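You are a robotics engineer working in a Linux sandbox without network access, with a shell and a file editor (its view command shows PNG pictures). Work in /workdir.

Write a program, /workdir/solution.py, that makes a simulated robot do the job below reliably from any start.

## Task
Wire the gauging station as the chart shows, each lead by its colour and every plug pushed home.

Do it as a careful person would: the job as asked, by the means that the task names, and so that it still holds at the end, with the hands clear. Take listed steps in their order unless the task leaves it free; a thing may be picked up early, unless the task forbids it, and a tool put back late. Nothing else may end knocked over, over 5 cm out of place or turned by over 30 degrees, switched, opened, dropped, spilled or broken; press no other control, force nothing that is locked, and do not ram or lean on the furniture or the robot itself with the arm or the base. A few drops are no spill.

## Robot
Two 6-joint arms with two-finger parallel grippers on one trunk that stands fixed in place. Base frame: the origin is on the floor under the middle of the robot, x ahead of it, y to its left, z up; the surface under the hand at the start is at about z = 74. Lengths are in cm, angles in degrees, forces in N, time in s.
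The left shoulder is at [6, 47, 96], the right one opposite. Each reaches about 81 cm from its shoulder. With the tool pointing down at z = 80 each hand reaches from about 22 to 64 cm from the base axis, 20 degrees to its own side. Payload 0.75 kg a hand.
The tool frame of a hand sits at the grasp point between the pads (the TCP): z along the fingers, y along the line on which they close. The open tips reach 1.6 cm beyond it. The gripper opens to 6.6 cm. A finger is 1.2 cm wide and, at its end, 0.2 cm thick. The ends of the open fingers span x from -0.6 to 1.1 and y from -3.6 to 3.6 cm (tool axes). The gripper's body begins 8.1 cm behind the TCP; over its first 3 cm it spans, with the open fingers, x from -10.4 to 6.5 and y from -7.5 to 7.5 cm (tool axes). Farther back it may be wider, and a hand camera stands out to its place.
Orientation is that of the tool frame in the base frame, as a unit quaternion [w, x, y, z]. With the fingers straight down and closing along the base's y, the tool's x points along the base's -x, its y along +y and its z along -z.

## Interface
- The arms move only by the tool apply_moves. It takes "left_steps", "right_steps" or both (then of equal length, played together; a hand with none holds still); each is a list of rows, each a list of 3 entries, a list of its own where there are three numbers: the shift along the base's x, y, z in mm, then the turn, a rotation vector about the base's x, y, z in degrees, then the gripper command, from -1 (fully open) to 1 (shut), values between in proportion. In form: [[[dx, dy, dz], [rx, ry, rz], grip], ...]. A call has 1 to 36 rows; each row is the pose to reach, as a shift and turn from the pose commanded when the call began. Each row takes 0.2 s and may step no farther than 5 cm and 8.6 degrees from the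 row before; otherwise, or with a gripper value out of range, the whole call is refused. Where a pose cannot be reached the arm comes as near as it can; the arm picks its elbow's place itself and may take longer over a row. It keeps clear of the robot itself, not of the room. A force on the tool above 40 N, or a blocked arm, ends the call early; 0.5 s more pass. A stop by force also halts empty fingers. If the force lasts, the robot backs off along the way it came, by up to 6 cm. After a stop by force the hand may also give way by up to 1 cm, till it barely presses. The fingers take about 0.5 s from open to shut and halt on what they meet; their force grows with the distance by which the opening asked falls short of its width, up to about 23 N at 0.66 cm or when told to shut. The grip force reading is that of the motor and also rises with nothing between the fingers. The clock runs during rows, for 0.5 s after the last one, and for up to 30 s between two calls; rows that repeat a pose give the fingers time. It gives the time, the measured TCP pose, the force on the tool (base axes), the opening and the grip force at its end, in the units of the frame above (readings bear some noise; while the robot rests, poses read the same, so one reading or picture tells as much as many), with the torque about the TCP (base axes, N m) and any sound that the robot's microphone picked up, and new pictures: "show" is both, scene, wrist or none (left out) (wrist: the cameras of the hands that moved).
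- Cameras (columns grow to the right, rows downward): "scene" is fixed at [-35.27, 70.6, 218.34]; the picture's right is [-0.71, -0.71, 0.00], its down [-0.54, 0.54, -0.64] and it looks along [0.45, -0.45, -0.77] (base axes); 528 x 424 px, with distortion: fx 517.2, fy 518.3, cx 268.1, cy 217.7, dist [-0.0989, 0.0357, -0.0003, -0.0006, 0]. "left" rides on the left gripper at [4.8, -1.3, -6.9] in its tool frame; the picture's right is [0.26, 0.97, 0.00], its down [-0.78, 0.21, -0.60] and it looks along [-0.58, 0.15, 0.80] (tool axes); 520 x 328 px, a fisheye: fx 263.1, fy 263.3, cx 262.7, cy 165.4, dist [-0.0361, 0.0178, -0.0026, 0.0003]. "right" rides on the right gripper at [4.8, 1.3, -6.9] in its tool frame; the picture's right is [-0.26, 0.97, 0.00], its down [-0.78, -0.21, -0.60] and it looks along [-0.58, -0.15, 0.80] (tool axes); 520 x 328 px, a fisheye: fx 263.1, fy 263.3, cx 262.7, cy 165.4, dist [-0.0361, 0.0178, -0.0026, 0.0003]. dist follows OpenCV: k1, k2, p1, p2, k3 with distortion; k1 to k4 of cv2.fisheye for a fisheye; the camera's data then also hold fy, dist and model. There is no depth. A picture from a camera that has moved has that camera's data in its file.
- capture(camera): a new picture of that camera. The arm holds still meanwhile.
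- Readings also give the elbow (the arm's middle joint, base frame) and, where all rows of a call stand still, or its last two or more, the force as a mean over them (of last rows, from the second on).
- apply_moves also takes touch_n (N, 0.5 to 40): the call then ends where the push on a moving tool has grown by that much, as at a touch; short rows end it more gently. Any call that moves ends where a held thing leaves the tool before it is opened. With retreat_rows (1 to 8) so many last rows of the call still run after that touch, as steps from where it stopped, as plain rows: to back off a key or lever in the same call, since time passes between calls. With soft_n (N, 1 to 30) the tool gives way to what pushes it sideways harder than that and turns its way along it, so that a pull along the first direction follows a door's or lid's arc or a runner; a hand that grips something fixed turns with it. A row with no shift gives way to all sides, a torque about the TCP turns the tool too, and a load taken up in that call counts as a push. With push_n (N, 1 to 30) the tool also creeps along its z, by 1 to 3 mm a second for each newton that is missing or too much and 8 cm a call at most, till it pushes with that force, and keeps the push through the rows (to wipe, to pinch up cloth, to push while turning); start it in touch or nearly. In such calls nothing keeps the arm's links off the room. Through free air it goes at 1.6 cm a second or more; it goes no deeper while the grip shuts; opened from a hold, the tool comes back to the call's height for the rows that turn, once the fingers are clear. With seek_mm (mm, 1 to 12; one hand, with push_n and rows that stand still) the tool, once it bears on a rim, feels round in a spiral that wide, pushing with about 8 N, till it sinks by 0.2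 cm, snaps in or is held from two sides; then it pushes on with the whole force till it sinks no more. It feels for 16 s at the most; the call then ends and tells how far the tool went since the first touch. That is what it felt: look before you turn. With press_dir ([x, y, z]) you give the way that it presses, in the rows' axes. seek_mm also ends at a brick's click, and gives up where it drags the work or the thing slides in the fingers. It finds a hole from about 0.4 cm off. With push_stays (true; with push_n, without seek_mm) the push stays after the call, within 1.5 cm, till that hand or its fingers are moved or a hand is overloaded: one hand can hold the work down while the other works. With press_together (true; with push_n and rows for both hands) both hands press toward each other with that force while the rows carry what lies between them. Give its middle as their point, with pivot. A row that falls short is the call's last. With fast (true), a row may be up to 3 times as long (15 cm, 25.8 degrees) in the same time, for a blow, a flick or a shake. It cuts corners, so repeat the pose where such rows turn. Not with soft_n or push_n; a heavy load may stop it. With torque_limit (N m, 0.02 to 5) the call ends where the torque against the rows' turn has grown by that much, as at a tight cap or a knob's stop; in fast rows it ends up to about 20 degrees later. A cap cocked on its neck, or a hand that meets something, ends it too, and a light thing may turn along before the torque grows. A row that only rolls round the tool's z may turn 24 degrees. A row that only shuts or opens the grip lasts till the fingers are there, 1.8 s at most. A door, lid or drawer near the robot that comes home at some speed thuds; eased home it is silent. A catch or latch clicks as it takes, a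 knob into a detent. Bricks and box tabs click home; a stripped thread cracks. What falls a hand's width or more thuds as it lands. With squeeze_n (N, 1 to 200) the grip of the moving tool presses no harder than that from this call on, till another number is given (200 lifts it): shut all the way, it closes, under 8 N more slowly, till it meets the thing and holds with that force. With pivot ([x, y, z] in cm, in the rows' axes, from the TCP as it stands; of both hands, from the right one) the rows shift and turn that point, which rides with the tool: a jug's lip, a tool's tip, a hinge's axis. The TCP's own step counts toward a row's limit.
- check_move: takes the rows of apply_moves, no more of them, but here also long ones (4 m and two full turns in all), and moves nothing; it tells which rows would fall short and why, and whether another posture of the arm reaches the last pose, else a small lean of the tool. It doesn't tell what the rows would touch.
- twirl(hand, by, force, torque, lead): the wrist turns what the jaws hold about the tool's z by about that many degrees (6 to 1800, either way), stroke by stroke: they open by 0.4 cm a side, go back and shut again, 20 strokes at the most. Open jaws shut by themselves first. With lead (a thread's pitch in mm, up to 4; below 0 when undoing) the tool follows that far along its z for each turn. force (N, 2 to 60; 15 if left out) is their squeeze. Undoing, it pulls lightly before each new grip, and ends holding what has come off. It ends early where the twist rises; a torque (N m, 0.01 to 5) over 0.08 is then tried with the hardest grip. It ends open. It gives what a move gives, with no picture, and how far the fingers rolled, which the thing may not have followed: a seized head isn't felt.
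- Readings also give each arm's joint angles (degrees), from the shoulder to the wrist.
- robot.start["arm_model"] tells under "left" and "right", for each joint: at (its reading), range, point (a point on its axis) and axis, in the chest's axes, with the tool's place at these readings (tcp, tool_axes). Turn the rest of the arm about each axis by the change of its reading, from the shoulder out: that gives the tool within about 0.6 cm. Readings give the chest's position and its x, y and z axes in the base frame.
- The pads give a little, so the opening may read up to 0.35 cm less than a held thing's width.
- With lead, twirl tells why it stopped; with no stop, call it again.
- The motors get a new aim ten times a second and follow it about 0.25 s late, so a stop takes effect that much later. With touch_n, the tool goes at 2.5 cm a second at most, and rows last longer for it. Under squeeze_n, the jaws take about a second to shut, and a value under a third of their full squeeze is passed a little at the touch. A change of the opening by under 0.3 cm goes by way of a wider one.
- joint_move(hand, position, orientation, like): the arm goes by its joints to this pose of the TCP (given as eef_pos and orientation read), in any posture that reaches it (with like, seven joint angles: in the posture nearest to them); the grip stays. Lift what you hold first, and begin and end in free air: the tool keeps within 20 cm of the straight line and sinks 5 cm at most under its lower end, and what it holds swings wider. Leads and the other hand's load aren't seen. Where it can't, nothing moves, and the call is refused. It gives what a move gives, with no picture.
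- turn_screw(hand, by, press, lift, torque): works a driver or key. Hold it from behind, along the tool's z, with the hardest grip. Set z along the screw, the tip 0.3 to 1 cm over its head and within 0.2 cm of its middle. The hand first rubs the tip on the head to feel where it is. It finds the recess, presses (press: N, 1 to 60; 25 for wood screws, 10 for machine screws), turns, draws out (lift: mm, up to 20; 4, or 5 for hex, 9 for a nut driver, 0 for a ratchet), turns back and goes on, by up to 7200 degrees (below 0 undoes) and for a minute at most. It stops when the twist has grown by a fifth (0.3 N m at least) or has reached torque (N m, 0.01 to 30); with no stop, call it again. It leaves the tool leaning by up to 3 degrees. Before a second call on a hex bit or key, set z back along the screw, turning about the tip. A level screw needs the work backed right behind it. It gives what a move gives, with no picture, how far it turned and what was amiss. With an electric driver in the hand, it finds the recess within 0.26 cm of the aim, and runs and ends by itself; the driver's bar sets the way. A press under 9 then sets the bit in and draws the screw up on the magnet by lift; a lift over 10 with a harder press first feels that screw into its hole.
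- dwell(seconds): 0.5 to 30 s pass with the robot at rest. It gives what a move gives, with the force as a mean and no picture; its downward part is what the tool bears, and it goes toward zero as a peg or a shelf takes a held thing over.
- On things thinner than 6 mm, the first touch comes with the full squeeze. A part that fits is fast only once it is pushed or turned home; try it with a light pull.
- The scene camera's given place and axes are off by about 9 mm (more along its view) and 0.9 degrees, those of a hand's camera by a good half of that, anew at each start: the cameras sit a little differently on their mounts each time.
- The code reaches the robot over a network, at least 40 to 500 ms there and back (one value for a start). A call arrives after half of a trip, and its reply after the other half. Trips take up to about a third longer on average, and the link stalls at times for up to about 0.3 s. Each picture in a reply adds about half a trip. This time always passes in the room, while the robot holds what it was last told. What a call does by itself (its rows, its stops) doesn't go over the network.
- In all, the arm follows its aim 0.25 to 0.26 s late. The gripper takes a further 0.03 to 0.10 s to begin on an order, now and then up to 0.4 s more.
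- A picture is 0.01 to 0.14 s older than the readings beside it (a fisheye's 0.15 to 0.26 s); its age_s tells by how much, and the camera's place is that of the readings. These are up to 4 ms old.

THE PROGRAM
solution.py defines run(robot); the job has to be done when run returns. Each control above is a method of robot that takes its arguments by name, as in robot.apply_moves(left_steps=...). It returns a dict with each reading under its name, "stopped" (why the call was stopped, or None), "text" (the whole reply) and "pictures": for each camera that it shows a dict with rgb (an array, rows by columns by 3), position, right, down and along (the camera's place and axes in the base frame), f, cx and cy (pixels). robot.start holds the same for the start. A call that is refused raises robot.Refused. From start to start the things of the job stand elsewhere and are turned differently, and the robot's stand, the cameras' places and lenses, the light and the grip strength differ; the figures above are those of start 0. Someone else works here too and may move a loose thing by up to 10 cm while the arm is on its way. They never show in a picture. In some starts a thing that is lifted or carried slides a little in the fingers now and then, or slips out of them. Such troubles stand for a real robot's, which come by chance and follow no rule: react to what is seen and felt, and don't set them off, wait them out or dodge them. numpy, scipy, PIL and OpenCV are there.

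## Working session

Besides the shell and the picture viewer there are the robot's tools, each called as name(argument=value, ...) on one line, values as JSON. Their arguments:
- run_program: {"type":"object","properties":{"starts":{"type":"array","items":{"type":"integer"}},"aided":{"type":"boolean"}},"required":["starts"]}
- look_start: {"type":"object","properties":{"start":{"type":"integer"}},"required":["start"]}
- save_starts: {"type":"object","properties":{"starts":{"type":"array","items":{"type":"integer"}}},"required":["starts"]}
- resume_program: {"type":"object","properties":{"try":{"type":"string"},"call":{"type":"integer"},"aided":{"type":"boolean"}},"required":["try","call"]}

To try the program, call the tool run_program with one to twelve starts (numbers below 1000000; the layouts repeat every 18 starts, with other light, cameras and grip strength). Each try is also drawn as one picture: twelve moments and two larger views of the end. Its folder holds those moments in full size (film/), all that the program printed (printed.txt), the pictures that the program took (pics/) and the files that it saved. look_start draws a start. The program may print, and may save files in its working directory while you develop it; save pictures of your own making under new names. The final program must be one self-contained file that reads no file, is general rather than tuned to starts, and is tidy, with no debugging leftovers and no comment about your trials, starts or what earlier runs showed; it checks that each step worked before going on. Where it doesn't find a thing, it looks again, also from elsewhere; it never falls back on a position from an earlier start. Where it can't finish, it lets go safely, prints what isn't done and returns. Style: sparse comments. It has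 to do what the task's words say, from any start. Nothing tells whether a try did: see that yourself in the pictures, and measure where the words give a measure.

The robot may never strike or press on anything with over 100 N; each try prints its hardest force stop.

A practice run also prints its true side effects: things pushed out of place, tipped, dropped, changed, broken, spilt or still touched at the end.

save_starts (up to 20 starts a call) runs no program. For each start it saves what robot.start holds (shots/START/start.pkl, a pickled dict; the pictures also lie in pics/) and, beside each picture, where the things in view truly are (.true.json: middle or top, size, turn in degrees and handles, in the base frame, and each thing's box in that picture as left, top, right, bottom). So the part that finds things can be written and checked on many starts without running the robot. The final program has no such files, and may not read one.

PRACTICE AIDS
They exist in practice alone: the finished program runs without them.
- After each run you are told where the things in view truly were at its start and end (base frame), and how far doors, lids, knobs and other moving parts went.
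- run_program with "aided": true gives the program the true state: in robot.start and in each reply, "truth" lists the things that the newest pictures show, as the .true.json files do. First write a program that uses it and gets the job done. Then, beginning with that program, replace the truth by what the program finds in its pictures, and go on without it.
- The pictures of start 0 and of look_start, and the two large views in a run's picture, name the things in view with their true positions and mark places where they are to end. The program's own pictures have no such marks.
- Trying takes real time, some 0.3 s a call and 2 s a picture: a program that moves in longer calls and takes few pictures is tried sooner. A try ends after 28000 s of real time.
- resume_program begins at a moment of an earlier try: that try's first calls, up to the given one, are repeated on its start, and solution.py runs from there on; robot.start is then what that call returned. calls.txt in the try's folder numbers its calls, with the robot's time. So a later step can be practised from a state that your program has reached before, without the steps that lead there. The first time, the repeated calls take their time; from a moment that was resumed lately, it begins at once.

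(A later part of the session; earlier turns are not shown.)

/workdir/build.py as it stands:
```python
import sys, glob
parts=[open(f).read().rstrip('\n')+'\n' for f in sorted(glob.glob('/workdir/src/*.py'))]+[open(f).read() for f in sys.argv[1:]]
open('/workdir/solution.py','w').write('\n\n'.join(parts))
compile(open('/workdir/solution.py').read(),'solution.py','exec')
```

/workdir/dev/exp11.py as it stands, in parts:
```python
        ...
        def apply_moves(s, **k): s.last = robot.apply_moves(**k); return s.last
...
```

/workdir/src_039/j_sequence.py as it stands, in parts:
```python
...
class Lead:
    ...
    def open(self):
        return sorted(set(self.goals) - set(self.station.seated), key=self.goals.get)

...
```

run_program(starts=[383796,179750,467554,769667,58758,87253,970622,633953,112837,433184,689289,70235])

```text
start 383796: the program ran to its end; ended at 757 s after 334 calls; force stops 0; side effects: none; picture: runs/044_start383796/film.png
truly, at the start (base frame, cm): red lead middle [36.6, 6.6, 74.3]; red plug middle [34.9, 29.0, 74.7], turned -98.0 degrees; red plug middle [38.2, -15.8, 74.7], turned 7.0 degrees; yellow lead middle [41.8, -1.1, 74.5]; yellow plug middle [32.3, 18.8, 74.8], turned 127.0 degrees; yellow plug middle [47.9, -22.6, 74.7], turned -61.0 degrees; blue lead middle [29.8, 7.1, 74.3]; blue plug middle [30.7, 23.5, 74.7], turned 69.0 degrees; blue plug middle [29.0, -9.4, 74.7], turned -77.0 degrees; green lead middle [43.0, -9.5, 74.4]; green plug middle [47.7, 6.1, 74.7], turned -177.0 degrees; green plug middle [34.4, -23.3, 74.8], turned -134.0 degrees; white lead middle [38.4, -17.6, 74.3]; white plug middle [34.3, 2.2, 74.8], turned 111.0 degrees; white plug middle [38.5, -38.0, 74.7], turned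 128.0 degrees
truly, at the end (base frame, cm): red lead middle [41.3, 13.4, 75.9]; red plug middle [50.1, 28.5, 78.0], turned -90.0 degrees; red plug middle [50.1, -1.6, 78.0], turned -90.0 degrees; yellow lead middle [41.1, 7.4, 75.7]; yellow plug middle [50.1, 22.5, 78.0], turned -96.0 degrees; yellow plug middle [50.1, -7.0, 77.9], turned -103.0 degrees; blue lead middle [41.5, 9.7, 76.6]; blue plug middle [50.1, 16.5, 78.0], turned -92.0 degrees; blue plug middle [50.1, 3.8, 78.0], turned 93.0 degrees; green lead middle [42.2, -21.3, 76.5]; green plug middle [50.1, -12.4, 78.0], turned 105.0 degrees; green plug middle [50.1, -29.5, 78.0], turned 90.0 degrees; white lead middle [41.2, -30.4, 76.3]; white plug middle [50.1, -17.8, 78.0], turned 91.0 degrees

start 179750: the program ran to its end; ended at 665 s after 335 calls; force stops 0; side effects: none; picture: runs/044_start179750/film.png
truly, at the start (base frame, cm): red lead middle [41.2, -6.0, 74.3]; red plug middle [39.3, 16.3, 74.7], turned 138.0 degrees; red plug middle [43.1, -28.4, 74.8], turned -85.0 degrees; yellow lead middle [48.0, 1.0, 74.3]; yellow plug middle [48.8, 23.5, 74.7], turned -145.0 degrees; yellow plug middle [47.1, -21.4, 74.7], turned 49.0 degrees; blue lead middle [31.0, 8.9, 74.3]; blue plug middle [30.4, 25.4, 74.7], turned 104.0 degrees; blue plug middle [31.5, -7.6, 74.7], turned -70.0 degrees; green lead middle [36.0, -26.0, 74.3]; green plug middle [35.2, -9.6, 74.7], turned 107.0 degrees; green plug middle [36.8, -42.5, 74.7], turned -58.0 degrees; white lead middle [43.7, -18.1, 74.3]; white plug middle [47.0, 2.1, 74.7], turned -138.0 degrees; white plug middle [40.3, -38.3, 74.7], turned 80.0 degrees
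truly, at the end (base frame, cm): red lead middle [41.2, 13.3, 75.8]; red plug middle [50.1, 28.5, 78.0], turned -91.0 degrees; red plug middle [50.0, -1.5, 78.0], turned 89.0 degrees; yellow lead middle [41.1, 7.5, 75.7]; yellow plug middle [50.1, 22.5, 78.0], turned -90.0 degrees; yellow plug middle [50.1, -7.0, 78.0], turned -92.0 degrees; blue lead middle [41.5, 9.8, 76.6]; blue plug middle [50.1, 16.5, 78.0], turned -91.0 degrees; blue plug middle [50.1, 3.8, 78.0], turned 99.0 degrees; green lead middle [42.2, -21.3, 76.5]; green plug middle [50.1, -12.4, 78.0], turned 98.0 degrees; green plug middle [50.1, -29.5, 78.0], turned 92.0 degrees; white lead middle [41.1, -30.3, 76.2]; white plug middle [50.1, -17.8, 78.0], turned 93.0 degrees

start 467554: the program ran to its end; ended at 698 s after 373 calls; force stops 0; side effects: none; picture: runs/044_start467554/film.png
truly, at the start (base frame, cm): red lead middle [44.3, -1.9, 74.3]; red plug middle [39.5, 20.1, 74.7], turned -54.0 degrees; red plug middle [47.3, -24.1, 74.7], turned 83.0 degrees; yellow lead middle [47.0, 3.6, 74.3]; yellow plug middle [44.2, 25.9, 74.7], turned -136.0 degrees; yellow plug middle [49.4, -18.7, 74.7], turned 61.0 degrees; blue lead middle [41.8, 2.3, 74.5]; blue plug middle [51.7, 15.1, 74.8], turned 40.0 degrees; blue plug middle [36.2, -12.9, 74.7], turned -164.0 degrees; green lead middle [41.2, -9.9, 74.4]; green plug middle [39.5, 6.5, 74.8], turned 96.0 degrees; green plug middle [43.1, -26.2, 74.7], turned -53.0 degrees; white lead middle [50.6, -20.9, 74.3]; white plug middle [51.2, -0.4, 74.7], turned -102.0 degrees; white plug middle [49.3, -41.4, 74.7], turned 141.0 degrees
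truly, at the end (base frame, cm): red lead middle [46.3, 13.1, 75.7]; red plug middle [55.1, 28.5, 78.0], turned -93.0 degrees; red plug middle [55.1, -1.6, 78.0], turned -92.0 degrees; yellow lead middle [46.7, 6.7, 75.6]; yellow plug middle [55.1, 22.5, 77.9], turned 180.0 degrees; yellow plug middle [55.1, -7.0, 78.0], turned -90.0 degrees; blue lead middle [47.0, 8.5, 76.4]; blue plug middle [55.1, 16.5, 78.0], turned 121.0 degrees; blue plug middle [55.1, 3.8, 78.0], turned 92.0 degrees; green lead middle [47.2, -21.1, 76.4]; green plug middle [55.1, -12.4, 78.0], turned -92.0 degrees; green plug middle [55.1, -29.5, 78.0], turned 84.0 degrees; white lead middle [46.3, -30.5, 75.8]; white plug middle [55.1, -17.8, 78.0], turned 94.0 degrees; white plug middle [55.1, -42.5, 78.0], turned 92.0 degrees

start 769667: the program ran to its end; ended at 664 s after 358 calls; force stops 0; side effects: none; picture: runs/044_start769667/film.png
truly, at the start (base frame, cm): red lead middle [36.5, -7.3, 74.3]; red plug middle [32.1, 14.8, 74.7], turned -66.0 degrees; red plug middle [40.9, -29.3, 74.7], turned 121.0 degrees; yellow lead middle [41.7, 3.0, 74.3]; yellow plug middle [41.4, 25.5, 74.7], turned -143.0 degrees; yellow plug middle [42.0, -19.5, 74.7], turned 51.0 degrees; blue lead middle [23.4, -0.3, 74.3]; blue plug middle [24.6, 16.1, 74.7], turned 98.0 degrees; blue plug middle [22.2, -16.8, 74.7], turned -76.0 degrees; green lead middle [31.8, -9.5, 74.3]; green plug middle [30.2, 6.9, 74.7], turned 110.0 degrees; green plug middle [33.4, -25.9, 74.7], turned -55.0 degrees; white lead middle [39.7, -15.8, 74.3]; white plug middle [36.1, 4.4, 74.7], turned -122.0 degrees; white plug middle [43.2, -35.9, 74.7], turned 81.0 degrees; wiring chart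 middle [74.5, -7.9, 92.3], turned -84.0 degrees
truly, at the end (base frame, cm): red lead middle [36.3, 13.2, 75.9]; red plug middle [45.1, 28.5, 78.0], turned -93.0 degrees; red plug middle [45.1, -1.6, 78.0], turned 91.0 degrees; yellow lead middle [36.2, 7.3, 75.7]; yellow plug middle [45.1, 22.5, 78.0], turned -95.0 degrees; yellow plug middle [45.1, -7.0, 78.0], turned 103.0 degrees; blue lead middle [36.5, 9.8, 76.6]; blue plug middle [45.1, 16.5, 78.0], turned -96.0 degrees; blue plug middle [45.1, 3.8, 78.0], turned -108.0 degrees; green lead middle [37.2, -21.3, 76.5]; green plug middle [45.1, -12.4, 78.0], turned 108.0 degrees; green plug middle [45.1, -29.5, 78.0], turned 91.0 degrees; white lead middle [36.2, -30.5, 76.3]; white plug middle [45.1, -17.8, 78.0], turned 91.0 degrees

start 58758: the program ran to its end; ended at 772 s after 381 calls; force stops 0; side effects: none; picture: runs/044_start58758/film.png
truly, at the start (base frame, cm): red lead middle [32.8, -8.8, 74.3]; red plug middle [37.9, 12.9, 74.7], turned 27.0 degrees; red plug middle [28.4, -30.6, 74.7], turned -31.0 degrees; yellow lead middle [42.7, 7.4, 74.3]; yellow plug middle [39.7, 29.6, 74.7], turned 133.0 degrees; yellow plug middle [45.9, -14.9, 74.7], turned -61.0 degrees; blue lead middle [33.4, -3.9, 74.5]; blue plug middle [33.6, 12.5, 74.7], turned -71.0 degrees; blue plug middle [35.8, -20.2, 74.7], turned -66.0 degrees; green lead middle [39.4, -24.1, 74.3]; green plug middle [35.7, -8.0, 74.7], turned -123.0 degrees; green plug middle [44.5, -39.7, 74.7], turned 101.0 degrees; white lead middle [40.7, -6.3, 74.3]; white plug middle [43.9, 13.9, 74.7], turned -122.0 degrees; white plug middle [38.4, -26.7, 74.7], turned 20.0 degrees
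truly, at the end (base frame, cm): red lead middle [41.2, 13.2, 76.0]; red plug middle [50.1, 28.5, 78.0], turned -90.0 degrees; red plug middle [50.1, -1.6, 78.0], turned -89.0 degrees; yellow lead middle [40.9, 8.3, 76.0]; yellow plug middle [50.1, 22.5, 78.0], turned -91.0 degrees; yellow plug middle [50.1, -7.0, 78.0], turned -162.0 degrees; blue lead middle [42.1, 8.6, 76.0]; blue plug middle [50.1, 16.5, 78.0], turned -92.0 degrees; blue plug middle [50.0, 3.7, 78.0], turned -88.0 degrees; green lead middle [42.3, -21.4, 76.4]; green plug middle [50.1, -12.4, 78.0], turned 142.0 degrees; green plug middle [50.1, -29.5, 78.0], turned 91.0 degrees; white lead middle [41.1, -30.1, 76.1]; white plug middle [50.1, -17.8, 78.0], turned 93.0 degrees; white plug middle [50.1, -42.5, 78.0], turned 90.0 degrees

start 87253: the program ran to its end; ended at 693 s after 355 calls; force stops 0; side effects: none; picture: runs/044_start87253/film.png
truly, at the start (base frame, cm): red lead middle [35.8, -2.6, 74.3]; red plug middle [33.4, 19.7, 74.7], turned -84.0 degrees; red plug middle [38.5, -24.9, 74.7], turned -68.0 degrees; yellow lead middle [45.4, -13.2, 74.3]; yellow plug middle [45.6, 9.3, 74.7], turned -144.0 degrees; yellow plug middle [45.2, -35.6, 74.7], turned 49.0 degrees; blue lead middle [32.9, -3.3, 74.3]; blue plug middle [35.6, 13.0, 74.7], turned 87.0 degrees; blue plug middle [30.6, -19.6, 74.7], turned 79.0 degrees; green lead middle [36.2, -18.1, 74.5]; green plug middle [36.4, -1.7, 75.0], turned -1.0 degrees; green plug middle [37.9, -34.5, 74.7], turned 21.0 degrees; white lead middle [42.5, -19.8, 74.3]; white plug middle [43.4, 0.6, 74.7], turned -170.0 degrees; white plug middle [41.5, -40.3, 74.7], turned 40.0 degrees
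truly, at the end (base frame, cm): red lead middle [42.8, 2.7, 76.2]; red plug middle [50.1, 18.5, 78.0], turned -97.0 degrees; red plug middle [50.1, -11.6, 78.0], turned 100.0 degrees; yellow lead middle [41.2, -2.2, 75.6]; yellow plug middle [50.1, 12.5, 78.0], turned 110.0 degrees; yellow plug middle [50.1, -17.0, 78.0], turned 90.0 degrees; blue lead middle [42.3, -1.1, 76.1]; blue plug middle [50.1, 6.5, 78.0], turned 100.0 degrees; blue plug middle [50.1, -6.2, 78.0], turned -97.0 degrees; green lead middle [42.1, -31.4, 76.9]; green plug middle [50.1, -22.4, 78.0], turned 90.0 degrees; green plug middle [50.1, -39.5, 78.0], turned 90.0 degrees; white lead middle [41.3, -40.5, 75.9]; white plug middle [50.1, -27.8, 78.0], turned 94.0 degrees; white plug middle [50.1, -52.5, 78.0], turned -86.0 degrees

start 970622: the program ran to its end; ended at 630 s after 336 calls; force stops 0; side effects: none; picture: runs/044_start970622/film.png
truly, at the start (base frame, cm): red lead middle [40.8, -2.4, 74.3]; red plug middle [40.2, 20.1, 74.7], turned -74.0 degrees; red plug middle [41.4, -24.9, 74.7], turned 56.0 degrees; yellow lead middle [53.1, -1.6, 74.3]; yellow plug middle [52.9, 20.8, 74.7], turned -98.0 degrees; yellow plug middle [53.4, -24.1, 74.7], turned 81.0 degrees; blue lead middle [36.5, -3.5, 74.3]; blue plug middle [37.7, 12.9, 74.7], turned 98.0 degrees; blue plug middle [35.4, -19.9, 74.7], turned -76.0 degrees; green lead middle [49.5, -22.5, 74.3]; green plug middle [44.7, -6.8, 74.7], turned -72.0 degrees; green plug middle [54.3, -38.3, 74.7], turned 107.0 degrees; white lead middle [51.6, -7.8, 74.5]; white plug middle [55.3, 12.4, 74.8], turned 78.0 degrees; white plug middle [49.0, -28.1, 74.8], turned -97.0 degrees
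truly, at the end (base frame, cm): red lead middle [46.3, 13.2, 75.9]; red plug middle [55.1, 28.5, 78.0], turned -91.0 degrees; red plug middle [55.1, -1.6, 78.0], turned -90.0 degrees; yellow lead middle [46.2, 7.8, 75.8]; yellow plug middle [55.1, 22.5, 78.0], turned -89.0 degrees; yellow plug middle [55.1, -7.0, 78.0], turned -91.0 degrees; blue lead middle [46.5, 9.7, 76.6]; blue plug middle [55.1, 16.5, 78.0], turned 135.0 degrees; blue plug middle [55.1, 3.8, 78.0], turned 90.0 degrees; green lead middle [47.2, -21.1, 76.4]; green plug middle [55.1, -12.4, 78.0], turned -170.0 degrees; green plug middle [55.1, -29.5, 78.0], turned 89.0 degrees; white lead middle [46.4, -29.2, 76.1]; white plug middle [55.1, -17.8, 78.0], turned -90.0 degrees; white plug middle [55.1, -42.5, 78.0], turned 90.0 degrees

start 633953: the program ran to its end; ended at 931 s after 485 calls; force stops 0; side effects: none; picture: runs/044_start633953/film.png
truly, at the start (base frame, cm): red lead middle [43.4, -10.3, 74.4]; red plug middle [37.8, 11.5, 74.7], turned 96.0 degrees; red plug middle [46.3, -32.3, 74.7], turned -71.0 degrees; yellow lead middle [36.4, -3.7, 74.3]; yellow plug middle [36.3, 18.8, 74.7], turned -122.0 degrees; yellow plug middle [36.6, -26.1, 74.7], turned 73.0 degrees; blue lead middle [30.8, -7.9, 74.3]; blue plug middle [32.3, 8.5, 74.7], turned 97.0 degrees; blue plug middle [29.2, -24.3, 74.7], turned -77.0 degrees; green lead middle [40.2, -27.3, 74.3]; green plug middle [34.7, -11.7, 74.7], turned -40.0 degrees; green plug middle [45.6, -42.9, 74.7], turned 113.0 degrees; white lead middle [44.5, -20.3, 74.4]; white plug middle [47.4, -0.4, 74.7], turned 74.0 degrees; white plug middle [37.8, -39.5, 74.8], turned -110.0 degrees
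truly, at the end (base frame, cm): red lead middle [41.1, 7.9, 75.7]; red plug middle [50.1, 23.5, 78.0], turned -97.0 degrees; red plug middle [50.1, -6.6, 78.0], turned -95.0 degrees; yellow lead middle [41.5, 1.8, 75.7]; yellow plug middle [50.1, 17.5, 78.0], turned -96.0 degrees; yellow plug middle [50.1, -12.0, 78.0], turned 100.0 degrees; blue lead middle [41.5, 4.7, 76.8]; blue plug middle [50.1, 11.5, 78.0], turned -81.0 degrees; blue plug middle [50.1, -1.2, 78.0], turned 90.0 degrees; green lead middle [42.1, -25.6, 76.7]; green plug middle [50.1, -17.4, 78.0], turned 98.0 degrees; green plug middle [50.1, -34.5, 78.0], turned 92.0 degrees; white lead middle [42.0, -33.1, 77.1]; white plug middle [50.1, -22.8, 78.0], turned 97.0 degrees

start 112837: the program ran to its end; ended at 690 s after 350 calls; force stops 0; side effects: none; picture: runs/044_start112837/film.png
truly, at the start (base frame, cm): red lead middle [43.3, 8.5, 74.3]; red plug middle [44.0, 31.0, 74.7], turned -83.0 degrees; red plug middle [42.7, -13.9, 74.7], turned 97.0 degrees; yellow lead middle [52.2, 4.7, 74.3]; yellow plug middle [51.4, 27.2, 74.7], turned -102.0 degrees; yellow plug middle [53.7, -17.7, 74.7], turned 86.0 degrees; blue lead middle [33.8, -4.2, 74.3]; blue plug middle [33.8, 12.3, 74.7], turned 103.0 degrees; blue plug middle [33.8, -20.6, 74.7], turned -72.0 degrees; green lead middle [49.5, -18.2, 74.4]; green plug middle [43.8, -2.9, 74.8], turned 118.0 degrees; green plug middle [52.2, -34.4, 74.7], turned 142.0 degrees; white lead middle [46.1, -12.5, 74.3]; white plug middle [46.1, 8.0, 74.7], turned -110.0 degrees; white plug middle [46.0, -33.0, 74.7], turned -38.0 degrees
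truly, at the end (base frame, cm): red lead middle [46.2, 13.4, 75.9]; red plug middle [55.1, 28.5, 78.0], turned -90.0 degrees; red plug middle [55.1, -1.5, 78.0], turned 89.0 degrees; yellow lead middle [46.1, 7.4, 75.8]; yellow plug middle [55.1, 22.5, 78.0], turned -103.0 degrees; yellow plug middle [55.1, -7.0, 78.0], turned -91.0 degrees; blue lead middle [46.5, 9.7, 76.7]; blue plug middle [55.1, 16.5, 78.0], turned -105.0 degrees; blue plug middle [55.1, 3.8, 78.0], turned 89.0 degrees; green lead middle [47.2, -21.3, 76.4]; green plug middle [55.1, -12.4, 78.0], turned -96.0 degrees; green plug middle [55.1, -29.5, 78.0], turned 89.0 degrees; white lead middle [46.1, -30.2, 76.2]; white plug middle [55.1, -17.8, 78.0], turned -100.0 degrees

start 433184: the program ran to its end; ended at 843 s after 389 calls; force stops 0; side effects: none; picture: runs/044_start433184/film.png
truly, at the start (base frame, cm): red lead middle [41.8, -5.2, 74.3]; red plug middle [43.1, 16.2, 74.7], turned 0.0 degrees; red plug middle [38.1, -26.8, 74.7], turned 120.0 degrees; yellow lead middle [38.7, 3.9, 74.4]; yellow plug middle [38.8, 26.3, 74.7], turned 37.0 degrees; yellow plug middle [42.0, -18.1, 74.8], turned -69.0 degrees; blue lead middle [22.9, 3.7, 74.3]; blue plug middle [23.5, 20.2, 74.7], turned 101.0 degrees; blue plug middle [22.3, -12.7, 74.7], turned -74.0 degrees; green lead middle [29.4, -13.0, 74.3]; green plug middle [30.3, 3.5, 74.7], turned 101.0 degrees; green plug middle [28.5, -29.4, 74.7], turned -63.0 degrees; white lead middle [43.6, -16.5, 74.4]; white plug middle [41.3, 3.7, 74.8], turned 105.0 degrees; white plug middle [44.4, -36.9, 74.7], turned -22.0 degrees; wiring chart middle [73.2, -10.9, 92.3], turned -80.0 degrees
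truly, at the end (base frame, cm): red lead middle [36.7, 12.6, 75.7]; red plug middle [45.1, 28.5, 78.0], turned -121.0 degrees; red plug middle [45.0, -1.7, 78.0], turned -85.0 degrees; yellow lead middle [36.1, 8.6, 76.2]; yellow plug middle [45.1, 22.5, 78.0], turned 90.0 degrees; yellow plug middle [45.1, -7.0, 78.0], turned -90.0 degrees; blue lead middle [36.5, 9.8, 76.8]; blue plug middle [45.1, 16.5, 78.0], turned -85.0 degrees; blue plug middle [45.1, 3.8, 78.0], turned -53.0 degrees; green lead middle [37.1, -21.3, 76.7]; green plug middle [45.1, -12.4, 78.0], turned 172.0 degrees; green plug middle [45.1, -29.5, 78.0], turned 92.0 degrees; white lead middle [36.3, -30.3, 75.9]; white plug middle [45.1, -17.8, 78.0], turned 101.0 degrees; white plug middle [45.1, -42.5, 78.0], turned 85.0 degrees

start 689289: the program ran to its end; ended at 630 s after 331 calls; force stops 0; side effects: none; picture: runs/044_start689289/film.png
truly, at the start (base frame, cm): red lead middle [40.0, -1.6, 74.3]; red plug middle [42.3, 20.6, 74.7], turned 65.0 degrees; red plug middle [37.0, -23.8, 74.7], turned -77.0 degrees; yellow lead middle [42.0, -5.7, 74.4]; yellow plug middle [35.4, 15.7, 74.8], turned 109.0 degrees; yellow plug middle [46.7, -27.6, 74.7], turned -40.0 degrees; blue lead middle [38.0, 10.2, 74.4]; blue plug middle [36.9, 26.6, 74.7], turned 6.0 degrees; blue plug middle [40.0, -6.1, 75.0], turned 6.0 degrees; green lead middle [34.8, -17.6, 74.3]; green plug middle [33.8, -1.1, 74.7], turned 112.0 degrees; green plug middle [35.8, -34.0, 74.7], turned -54.0 degrees; white lead middle [44.7, -12.5, 74.4]; white plug middle [48.4, 7.5, 74.7], turned 48.0 degrees; white plug middle [41.1, -32.5, 74.7], turned -124.0 degrees
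truly, at the end (base frame, cm): red lead middle [41.1, 13.3, 76.0]; red plug middle [50.1, 28.5, 78.0], turned -91.0 degrees; red plug middle [50.1, -1.5, 78.0], turned 88.0 degrees; yellow lead middle [41.2, 8.2, 75.8]; yellow plug middle [50.1, 22.5, 78.0], turned -90.0 degrees; yellow plug middle [50.1, -7.0, 78.0], turned -90.0 degrees; blue lead middle [41.7, 9.3, 76.1]; blue plug middle [50.1, 16.5, 78.0], turned -93.0 degrees; blue plug middle [50.0, 3.8, 77.9], turned 111.0 degrees; green lead middle [42.1, -21.3, 76.8]; green plug middle [50.1, -12.4, 78.0], turned 91.0 degrees; green plug middle [50.1, -29.5, 78.0], turned 91.0 degrees; white lead middle [41.5, -30.8, 75.9]; white plug middle [50.1, -17.7, 78.0], turned 92.0 degrees; white plug middle [50.1, -42.5, 78.0], turned 89.0 degrees

start 70235: the program ran to its end; ended at 695 s after 334 calls; force stops 0; side effects: none; picture: runs/044_start70235/film.png
truly, at the start (base frame, cm): red lead middle [33.8, 8.0, 74.3]; red plug middle [33.0, 30.4, 74.7], turned -93.0 degrees; red plug middle [38.4, -13.8, 74.7], turned 110.0 degrees; yellow lead middle [41.1, 0.4, 74.4]; yellow plug middle [40.8, 22.9, 74.7], turned 177.0 degrees; yellow plug middle [41.4, -22.0, 74.8], turned -88.0 degrees; blue lead middle [24.8, 0.7, 74.3]; blue plug middle [24.1, 17.2, 74.7], turned 105.0 degrees; blue plug middle [25.5, -15.7, 74.7], turned -69.0 degrees; green lead middle [30.3, -7.0, 74.3]; green plug middle [29.3, 9.5, 74.7], turned 123.0 degrees; green plug middle [32.1, -23.3, 74.7], turned -71.0 degrees; white lead middle [40.2, -19.4, 74.3]; white plug middle [43.1, 0.8, 74.7], turned -167.0 degrees; white plug middle [37.3, -39.7, 74.7], turned 76.0 degrees
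truly, at the end (base frame, cm): red lead middle [36.3, 13.2, 75.9]; red plug middle [45.1, 28.5, 78.0], turned -90.0 degrees; red plug middle [45.1, -1.6, 78.0], turned -93.0 degrees; yellow lead middle [36.1, 7.5, 75.7]; yellow plug middle [45.1, 22.5, 78.0], turned -101.0 degrees; yellow plug middle [45.1, -7.0, 78.0], turned -100.0 degrees; blue lead middle [36.5, 9.8, 76.5]; blue plug middle [45.1, 16.5, 78.0], turned -72.0 degrees; blue plug middle [45.0, 3.8, 77.9], turned -156.0 degrees; green lead middle [37.3, -20.9, 76.6]; green plug middle [45.1, -12.4, 78.0], turned 112.0 degrees; green plug middle [45.1, -29.5, 78.0], turned 90.0 degrees; white lead middle [36.1, -30.5, 76.4]; white plug middle [45.1, -17.8, 78.0], turned 91.0 degrees; white plug middle [45.1, -42.5, 78.0], turned 90.0 degrees
```

```bash
cd /workdir && for d in runs/044_*; do echo -n "$(wc -c < $d/printed.txt) "; done; echo; grep -n "red\| 2 " runs/043_start512/events.txt | head; sed -n '/STEP red 2/,/STEP/p' runs/043_start512/events.txt | tail -14; python3 - <<'E'
import pickle
s,L=pickle.load(open('runs/043_start512/log.pkl','rb'))
last=None
for n,(name,kw,r) in enumerate(L,1):
    for t in r.get('truth',[]):
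        if t['name']=='red plug' and t['centre'][2]>77.5 and t['centre'][1]<5 and t['centre'][0]>54.5:
            k=(t['centre'],t['tilt'],t.get('turn'))
            if k!=last: print(n,name,t)
            last=k
E
```

```text
0 0 0 0 0 0 0 0 0 0 0 0 
54:112  hover [-0.2   0.2  -0.06] 2 0.96 2.42
103:197 STEP red A [13.67 26.67 74.55] 74 m2.8 left 24 0 0 try 0 detour [0. 3.]
104:199  hover [-0.09  0.25  0.05] 2 0.97 2.54
117:220 STEP red 2 [17.97  0.7  74.61] -85 m2.8 right 24 14 0 try 0 detour [0. 0.]
121:228 STEP red 2 [18.07  0.36 74.64] -85 m2.8 right 24 14 0 try 1 detour [0. 0.]
172:321  again red True 1.39 10 ([55.1, -1.6, 78.0], 90)
175:329  again red True 1.39 10 ([55.1, 28.5, 78.0], 90)
220 STEP red 2 [17.97  0.7  74.61] -85 m2.8 right 24 14 0 try 0 detour [0. 0.]
222  hover [-0.07 -0.24 -0.07] -1 0.99 2.73
224  land FAILED [0.24 0.28 0.72] cross None
228  overview 0 r2.8 b2.6 b2.5 r2.7 b2.5 b2.3
228 STEP red 2 [18.07  0.36 74.64] -85 m2.8 right 24 14 0 try 1 detour [0. 0.]
250 apply_moves {'name': 'red plug', 'centre': [55.1, -1.6, 78.0], 'size': [1.5, 1.5, 5.0], 'yaw': -87.0, 'tilt': 89, 'foot_top_z': [77.1, 79.0]}
251 apply_moves {'name': 'red plug', 'centre': [55.1, -1.6, 78.0], 'size': [1.5, 1.5, 5.0], 'yaw': -88.0, 'tilt': 90, 'foot_top_z': [77.1, 79.0]}
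252 apply_moves {'name': 'red plug', 'centre': [55.0, -1.6, 78.0], 'size': [1.5, 1.5, 5.0], 'yaw': -89.0, 'tilt': 90, 'foot_top_z': [77.1, 78.9]}
321 apply_moves {'name': 'red plug', 'centre': [55.1, -1.6, 78.0], 'size': [1.5, 1.5, 5.0], 'yaw': -89.0, 'tilt': 90, 'foot_top_z': [77.0, 78.9]}
323 apply_moves {'name': 'red plug', 'centre': [55.0, -1.7, 78.0], 'size': [1.5, 1.5, 5.0], 'yaw': -89.0, 'tilt': 90, 'foot_top_z': [77.0, 78.9]}
```

```bash
cd /workdir && cat > solution.py <<'E'
def run(robot):
    robot.apply_moves(right_steps=[[[-10*k, 0, 0], [0, 0, 5*k], -1] for k in range(1, 4)])
    for k in range(2):
        r = robot.apply_moves(right_steps=[[[0, -15*k, 0], [0, 0, 0], -1] for k in range(1, 4)], show='both')
        print([(t['centre'], t.get('tilt')) for t in r.get('truth', []) if t['name'] == 'white plug'])
E
```

```text
(no output)
```

resume_program(try="044_start633953", call=485, aided=true)

```text
start 633953: the program ran to its end; ended at 935 s after 3 calls; force stops 0; side effects: none; picture: runs/045_start633953/film.png
truly, at the start (base frame, cm): red lead middle [43.4, -10.3, 74.4]; red plug middle [37.8, 11.5, 74.7], turned 96.0 degrees; red plug middle [46.3, -32.3, 74.7], turned -71.0 degrees; yellow lead middle [36.4, -3.7, 74.3]; yellow plug middle [36.3, 18.8, 74.7], turned -122.0 degrees; yellow plug middle [36.6, -26.1, 74.7], turned 73.0 degrees; blue lead middle [30.8, -7.9, 74.3]; blue plug middle [32.3, 8.5, 74.7], turned 97.0 degrees; blue plug middle [29.2, -24.3, 74.7], turned -77.0 degrees; green lead middle [40.2, -27.3, 74.3]; green plug middle [34.7, -11.7, 74.7], turned -40.0 degrees; green plug middle [45.6, -42.9, 74.7], turned 113.0 degrees; white lead middle [44.5, -20.3, 74.4]; white plug middle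 [47.4, -0.4, 74.7], turned 74.0 degrees; white plug middle [37.8, -39.5, 74.8], turned -110.0 degrees
truly, at the end (base frame, cm): red lead middle [41.1, 7.9, 75.7]; red plug middle [50.1, 23.5, 78.0], turned -97.0 degrees; red plug middle [50.1, -6.6, 78.0], turned -95.0 degrees; yellow lead middle [41.5, 1.8, 75.7]; yellow plug middle [50.1, 17.5, 78.0], turned -96.0 degrees; yellow plug middle [50.1, -12.0, 78.0], turned 100.0 degrees; blue lead middle [41.5, 4.7, 76.8]; blue plug middle [50.1, 11.5, 78.0], turned -81.0 degrees; blue plug middle [50.1, -1.2, 78.0], turned 90.0 degrees; green lead middle [42.1, -25.6, 76.7]; green plug middle [50.1, -17.4, 78.0], turned 98.0 degrees; green plug middle [50.1, -34.5, 78.0], turned 92.0 degrees; white lead middle [42.0, -33.1, 77.1]; white plug middle [50.1, -22.8, 78.0], turned 97.0 degrees; white plug middle [50.1, -47.5, 78.0], turned -90.0 degrees
[([50.1, -22.8, 78.0], 91), ([50.1, -47.5, 78.0], 90)]
[([50.1, -22.8, 78.0], 91), ([50.1, -47.5, 78.0], 90)]
```

resume_program(try="044_start383796", call=334, aided=true)

```text
start 383796: the program ran to its end; ended at 762 s after 3 calls; force stops 0; side effects: none; picture: runs/046_start383796/film.png
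truly, at the start (base frame, cm): red lead middle [36.6, 6.6, 74.3]; red plug middle [34.9, 29.0, 74.7], turned -98.0 degrees; red plug middle [38.2, -15.8, 74.7], turned 7.0 degrees; yellow lead middle [41.8, -1.1, 74.5]; yellow plug middle [32.3, 18.8, 74.8], turned 127.0 degrees; yellow plug middle [47.9, -22.6, 74.7], turned -61.0 degrees; blue lead middle [29.8, 7.1, 74.3]; blue plug middle [30.7, 23.5, 74.7], turned 69.0 degrees; blue plug middle [29.0, -9.4, 74.7], turned -77.0 degrees; green lead middle [43.0, -9.5, 74.4]; green plug middle [47.7, 6.1, 74.7], turned -177.0 degrees; green plug middle [34.4, -23.3, 74.8], turned -134.0 degrees; white lead middle [38.4, -17.6, 74.3]; white plug middle [34.3, 2.2, 74.8], turned 111.0 degrees; white plug middle [38.5, -38.0, 74.7], turned 128.0 degrees
truly, at the end (base frame, cm): red lead middle [41.3, 13.4, 75.9]; red plug middle [50.1, 28.5, 78.0], turned -90.0 degrees; red plug middle [50.1, -1.6, 78.0], turned -90.0 degrees; yellow lead middle [41.1, 7.4, 75.7]; yellow plug middle [50.1, 22.5, 78.0], turned -96.0 degrees; yellow plug middle [50.1, -7.0, 77.9], turned -103.0 degrees; blue lead middle [41.5, 9.7, 76.6]; blue plug middle [50.1, 16.5, 78.0], turned -92.0 degrees; blue plug middle [50.1, 3.8, 78.0], turned 93.0 degrees; green lead middle [42.2, -21.3, 76.5]; green plug middle [50.1, -12.4, 78.0], turned 105.0 degrees; green plug middle [50.1, -29.5, 78.0], turned 90.0 degrees; white lead middle [41.2, -30.4, 76.3]; white plug middle [50.1, -17.8, 78.0], turned 91.0 degrees; white plug middle [50.1, -42.5, 78.0], turned 90.0 degrees
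[([50.1, -17.8, 78.0], 90), ([50.1, -42.5, 78.0], 90)]
[([50.1, -17.8, 78.0], 90), ([50.1, -42.5, 78.0], 90)]
```

resume_program(try="044_start179750", call=335, aided=true)

```text
start 179750: the program ran to its end; ended at 669 s after 3 calls; force stops 0; side effects: none; picture: runs/047_start179750/film.png
truly, at the start (base frame, cm): red lead middle [41.2, -6.0, 74.3]; red plug middle [39.3, 16.3, 74.7], turned 138.0 degrees; red plug middle [43.1, -28.4, 74.8], turned -85.0 degrees; yellow lead middle [48.0, 1.0, 74.3]; yellow plug middle [48.8, 23.5, 74.7], turned -145.0 degrees; yellow plug middle [47.1, -21.4, 74.7], turned 49.0 degrees; blue lead middle [31.0, 8.9, 74.3]; blue plug middle [30.4, 25.4, 74.7], turned 104.0 degrees; blue plug middle [31.5, -7.6, 74.7], turned -70.0 degrees; green lead middle [36.0, -26.0, 74.3]; green plug middle [35.2, -9.6, 74.7], turned 107.0 degrees; green plug middle [36.8, -42.5, 74.7], turned -58.0 degrees; white lead middle [43.7, -18.1, 74.3]; white plug middle [47.0, 2.1, 74.7], turned -138.0 degrees; white plug middle [40.3, -38.3, 74.7], turned 80.0 degrees
truly, at the end (base frame, cm): red lead middle [41.2, 13.3, 75.8]; red plug middle [50.1, 28.5, 78.0], turned -91.0 degrees; red plug middle [50.0, -1.5, 78.0], turned 89.0 degrees; yellow lead middle [41.1, 7.5, 75.7]; yellow plug middle [50.1, 22.5, 78.0], turned -90.0 degrees; yellow plug middle [50.1, -7.0, 78.0], turned -92.0 degrees; blue lead middle [41.5, 9.8, 76.6]; blue plug middle [50.1, 16.5, 78.0], turned -91.0 degrees; blue plug middle [50.1, 3.8, 78.0], turned 99.0 degrees; green lead middle [42.2, -21.3, 76.5]; green plug middle [50.1, -12.4, 78.0], turned 98.0 degrees; green plug middle [50.1, -29.5, 78.0], turned 92.0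 degrees; white lead middle [41.1, -30.3, 76.2]; white plug middle [50.1, -17.8, 78.0], turned 93.0 degrees; white plug middle [50.1, -42.5, 78.0], turned 91.0 degrees
[([50.1, -17.8, 78.0], 90), ([50.1, -42.5, 78.0], 90)]
[([50.1, -17.8, 78.0], 90), ([50.1, -42.5, 78.0], 90)]
```

resume_program(try="044_start769667", call=358, aided=true)

```text
start 769667: the program ran to its end; ended at 668 s after 3 calls; force stops 0; side effects: none; picture: runs/048_start769667/film.png
truly, at the start (base frame, cm): red lead middle [36.5, -7.3, 74.3]; red plug middle [32.1, 14.8, 74.7], turned -66.0 degrees; red plug middle [40.9, -29.3, 74.7], turned 121.0 degrees; yellow lead middle [41.7, 3.0, 74.3]; yellow plug middle [41.4, 25.5, 74.7], turned -143.0 degrees; yellow plug middle [42.0, -19.5, 74.7], turned 51.0 degrees; blue lead middle [23.4, -0.3, 74.3]; blue plug middle [24.6, 16.1, 74.7], turned 98.0 degrees; blue plug middle [22.2, -16.8, 74.7], turned -76.0 degrees; green lead middle [31.8, -9.5, 74.3]; green plug middle [30.2, 6.9, 74.7], turned 110.0 degrees; green plug middle [33.4, -25.9, 74.7], turned -55.0 degrees; white lead middle [39.7, -15.8, 74.3]; white plug middle [36.1, 4.4, 74.7], turned -122.0 degrees; white plug middle [43.2, -35.9, 74.7], turned 81.0 degrees; wiring chart middle [74.5, -7.9, 92.3], turned -84.0 degrees
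truly, at the end (base frame, cm): red lead middle [36.3, 13.2, 75.9]; red plug middle [45.1, 28.5, 78.0], turned -93.0 degrees; red plug middle [45.1, -1.6, 78.0], turned 91.0 degrees; yellow lead middle [36.2, 7.3, 75.7]; yellow plug middle [45.1, 22.5, 78.0], turned -95.0 degrees; yellow plug middle [45.1, -7.0, 78.0], turned 103.0 degrees; blue lead middle [36.5, 9.8, 76.6]; blue plug middle [45.1, 16.5, 78.0], turned -96.0 degrees; blue plug middle [45.1, 3.8, 78.0], turned -108.0 degrees; green lead middle [37.2, -21.3, 76.5]; green plug middle [45.1, -12.4, 78.0], turned 108.0 degrees; green plug middle [45.1, -29.5, 78.0], turned 91.0 degrees; white lead middle [36.2, -30.5, 76.3]; white plug middle [45.1, -17.8, 78.0], turned 91.0 degrees; white plug middle [45.1, -42.5, 78.0], turned 90.0 degrees
[([45.1, -17.8, 78.0], 90), ([45.1, -42.5, 78.0], 90)]
[([45.1, -17.8, 78.0], 90), ([45.1, -42.5, 78.0], 90)]
```

resume_program(try="044_start112837", call=350, aided=true)

```text
start 112837: the program ran to its end; ended at 694 s after 3 calls; force stops 0; side effects: none; picture: runs/049_start112837/film.png
truly, at the start (base frame, cm): red lead middle [43.3, 8.5, 74.3]; red plug middle [44.0, 31.0, 74.7], turned -83.0 degrees; red plug middle [42.7, -13.9, 74.7], turned 97.0 degrees; yellow lead middle [52.2, 4.7, 74.3]; yellow plug middle [51.4, 27.2, 74.7], turned -102.0 degrees; yellow plug middle [53.7, -17.7, 74.7], turned 86.0 degrees; blue lead middle [33.8, -4.2, 74.3]; blue plug middle [33.8, 12.3, 74.7], turned 103.0 degrees; blue plug middle [33.8, -20.6, 74.7], turned -72.0 degrees; green lead middle [49.5, -18.2, 74.4]; green plug middle [43.8, -2.9, 74.8], turned 118.0 degrees; green plug middle [52.2, -34.4, 74.7], turned 142.0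 degrees; white lead middle [46.1, -12.5, 74.3]; white plug middle [46.1, 8.0, 74.7], turned -110.0 degrees; white plug middle [46.0, -33.0, 74.7], turned -38.0 degrees
truly, at the end (base frame, cm): red lead middle [46.2, 13.4, 75.9]; red plug middle [55.1, 28.5, 78.0], turned -90.0 degrees; red plug middle [55.1, -1.5, 78.0], turned 89.0 degrees; yellow lead middle [46.1, 7.4, 75.8]; yellow plug middle [55.1, 22.5, 78.0], turned -103.0 degrees; yellow plug middle [55.1, -7.0, 78.0], turned -91.0 degrees; blue lead middle [46.5, 9.7, 76.7]; blue plug middle [55.1, 16.5, 78.0], turned -105.0 degrees; blue plug middle [55.1, 3.8, 78.0], turned 89.0 degrees; green lead middle [47.2, -21.3, 76.4]; green plug middle [55.1, -12.4, 78.0], turned -96.0 degrees; green plug middle [55.1, -29.5, 78.0], turned 89.0 degrees; white lead middle [46.1, -30.2, 76.2]; white plug middle [55.1, -17.8, 78.0], turned -100.0 degrees; white plug middle [55.1, -42.5, 78.0], turned 87.0 degrees
[([55.1, -17.8, 78.0], 90), ([55.1, -42.5, 78.0], 89)]
[([55.1, -17.8, 78.0], 90), ([55.1, -42.5, 78.0], 89)]
```

```bash
cd /workdir && python3 build.py && cmp solution.py dev/solution_039.py && cmp solution.py runs/044_start70235/solution.py && echo restored
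```

```text
restored
```

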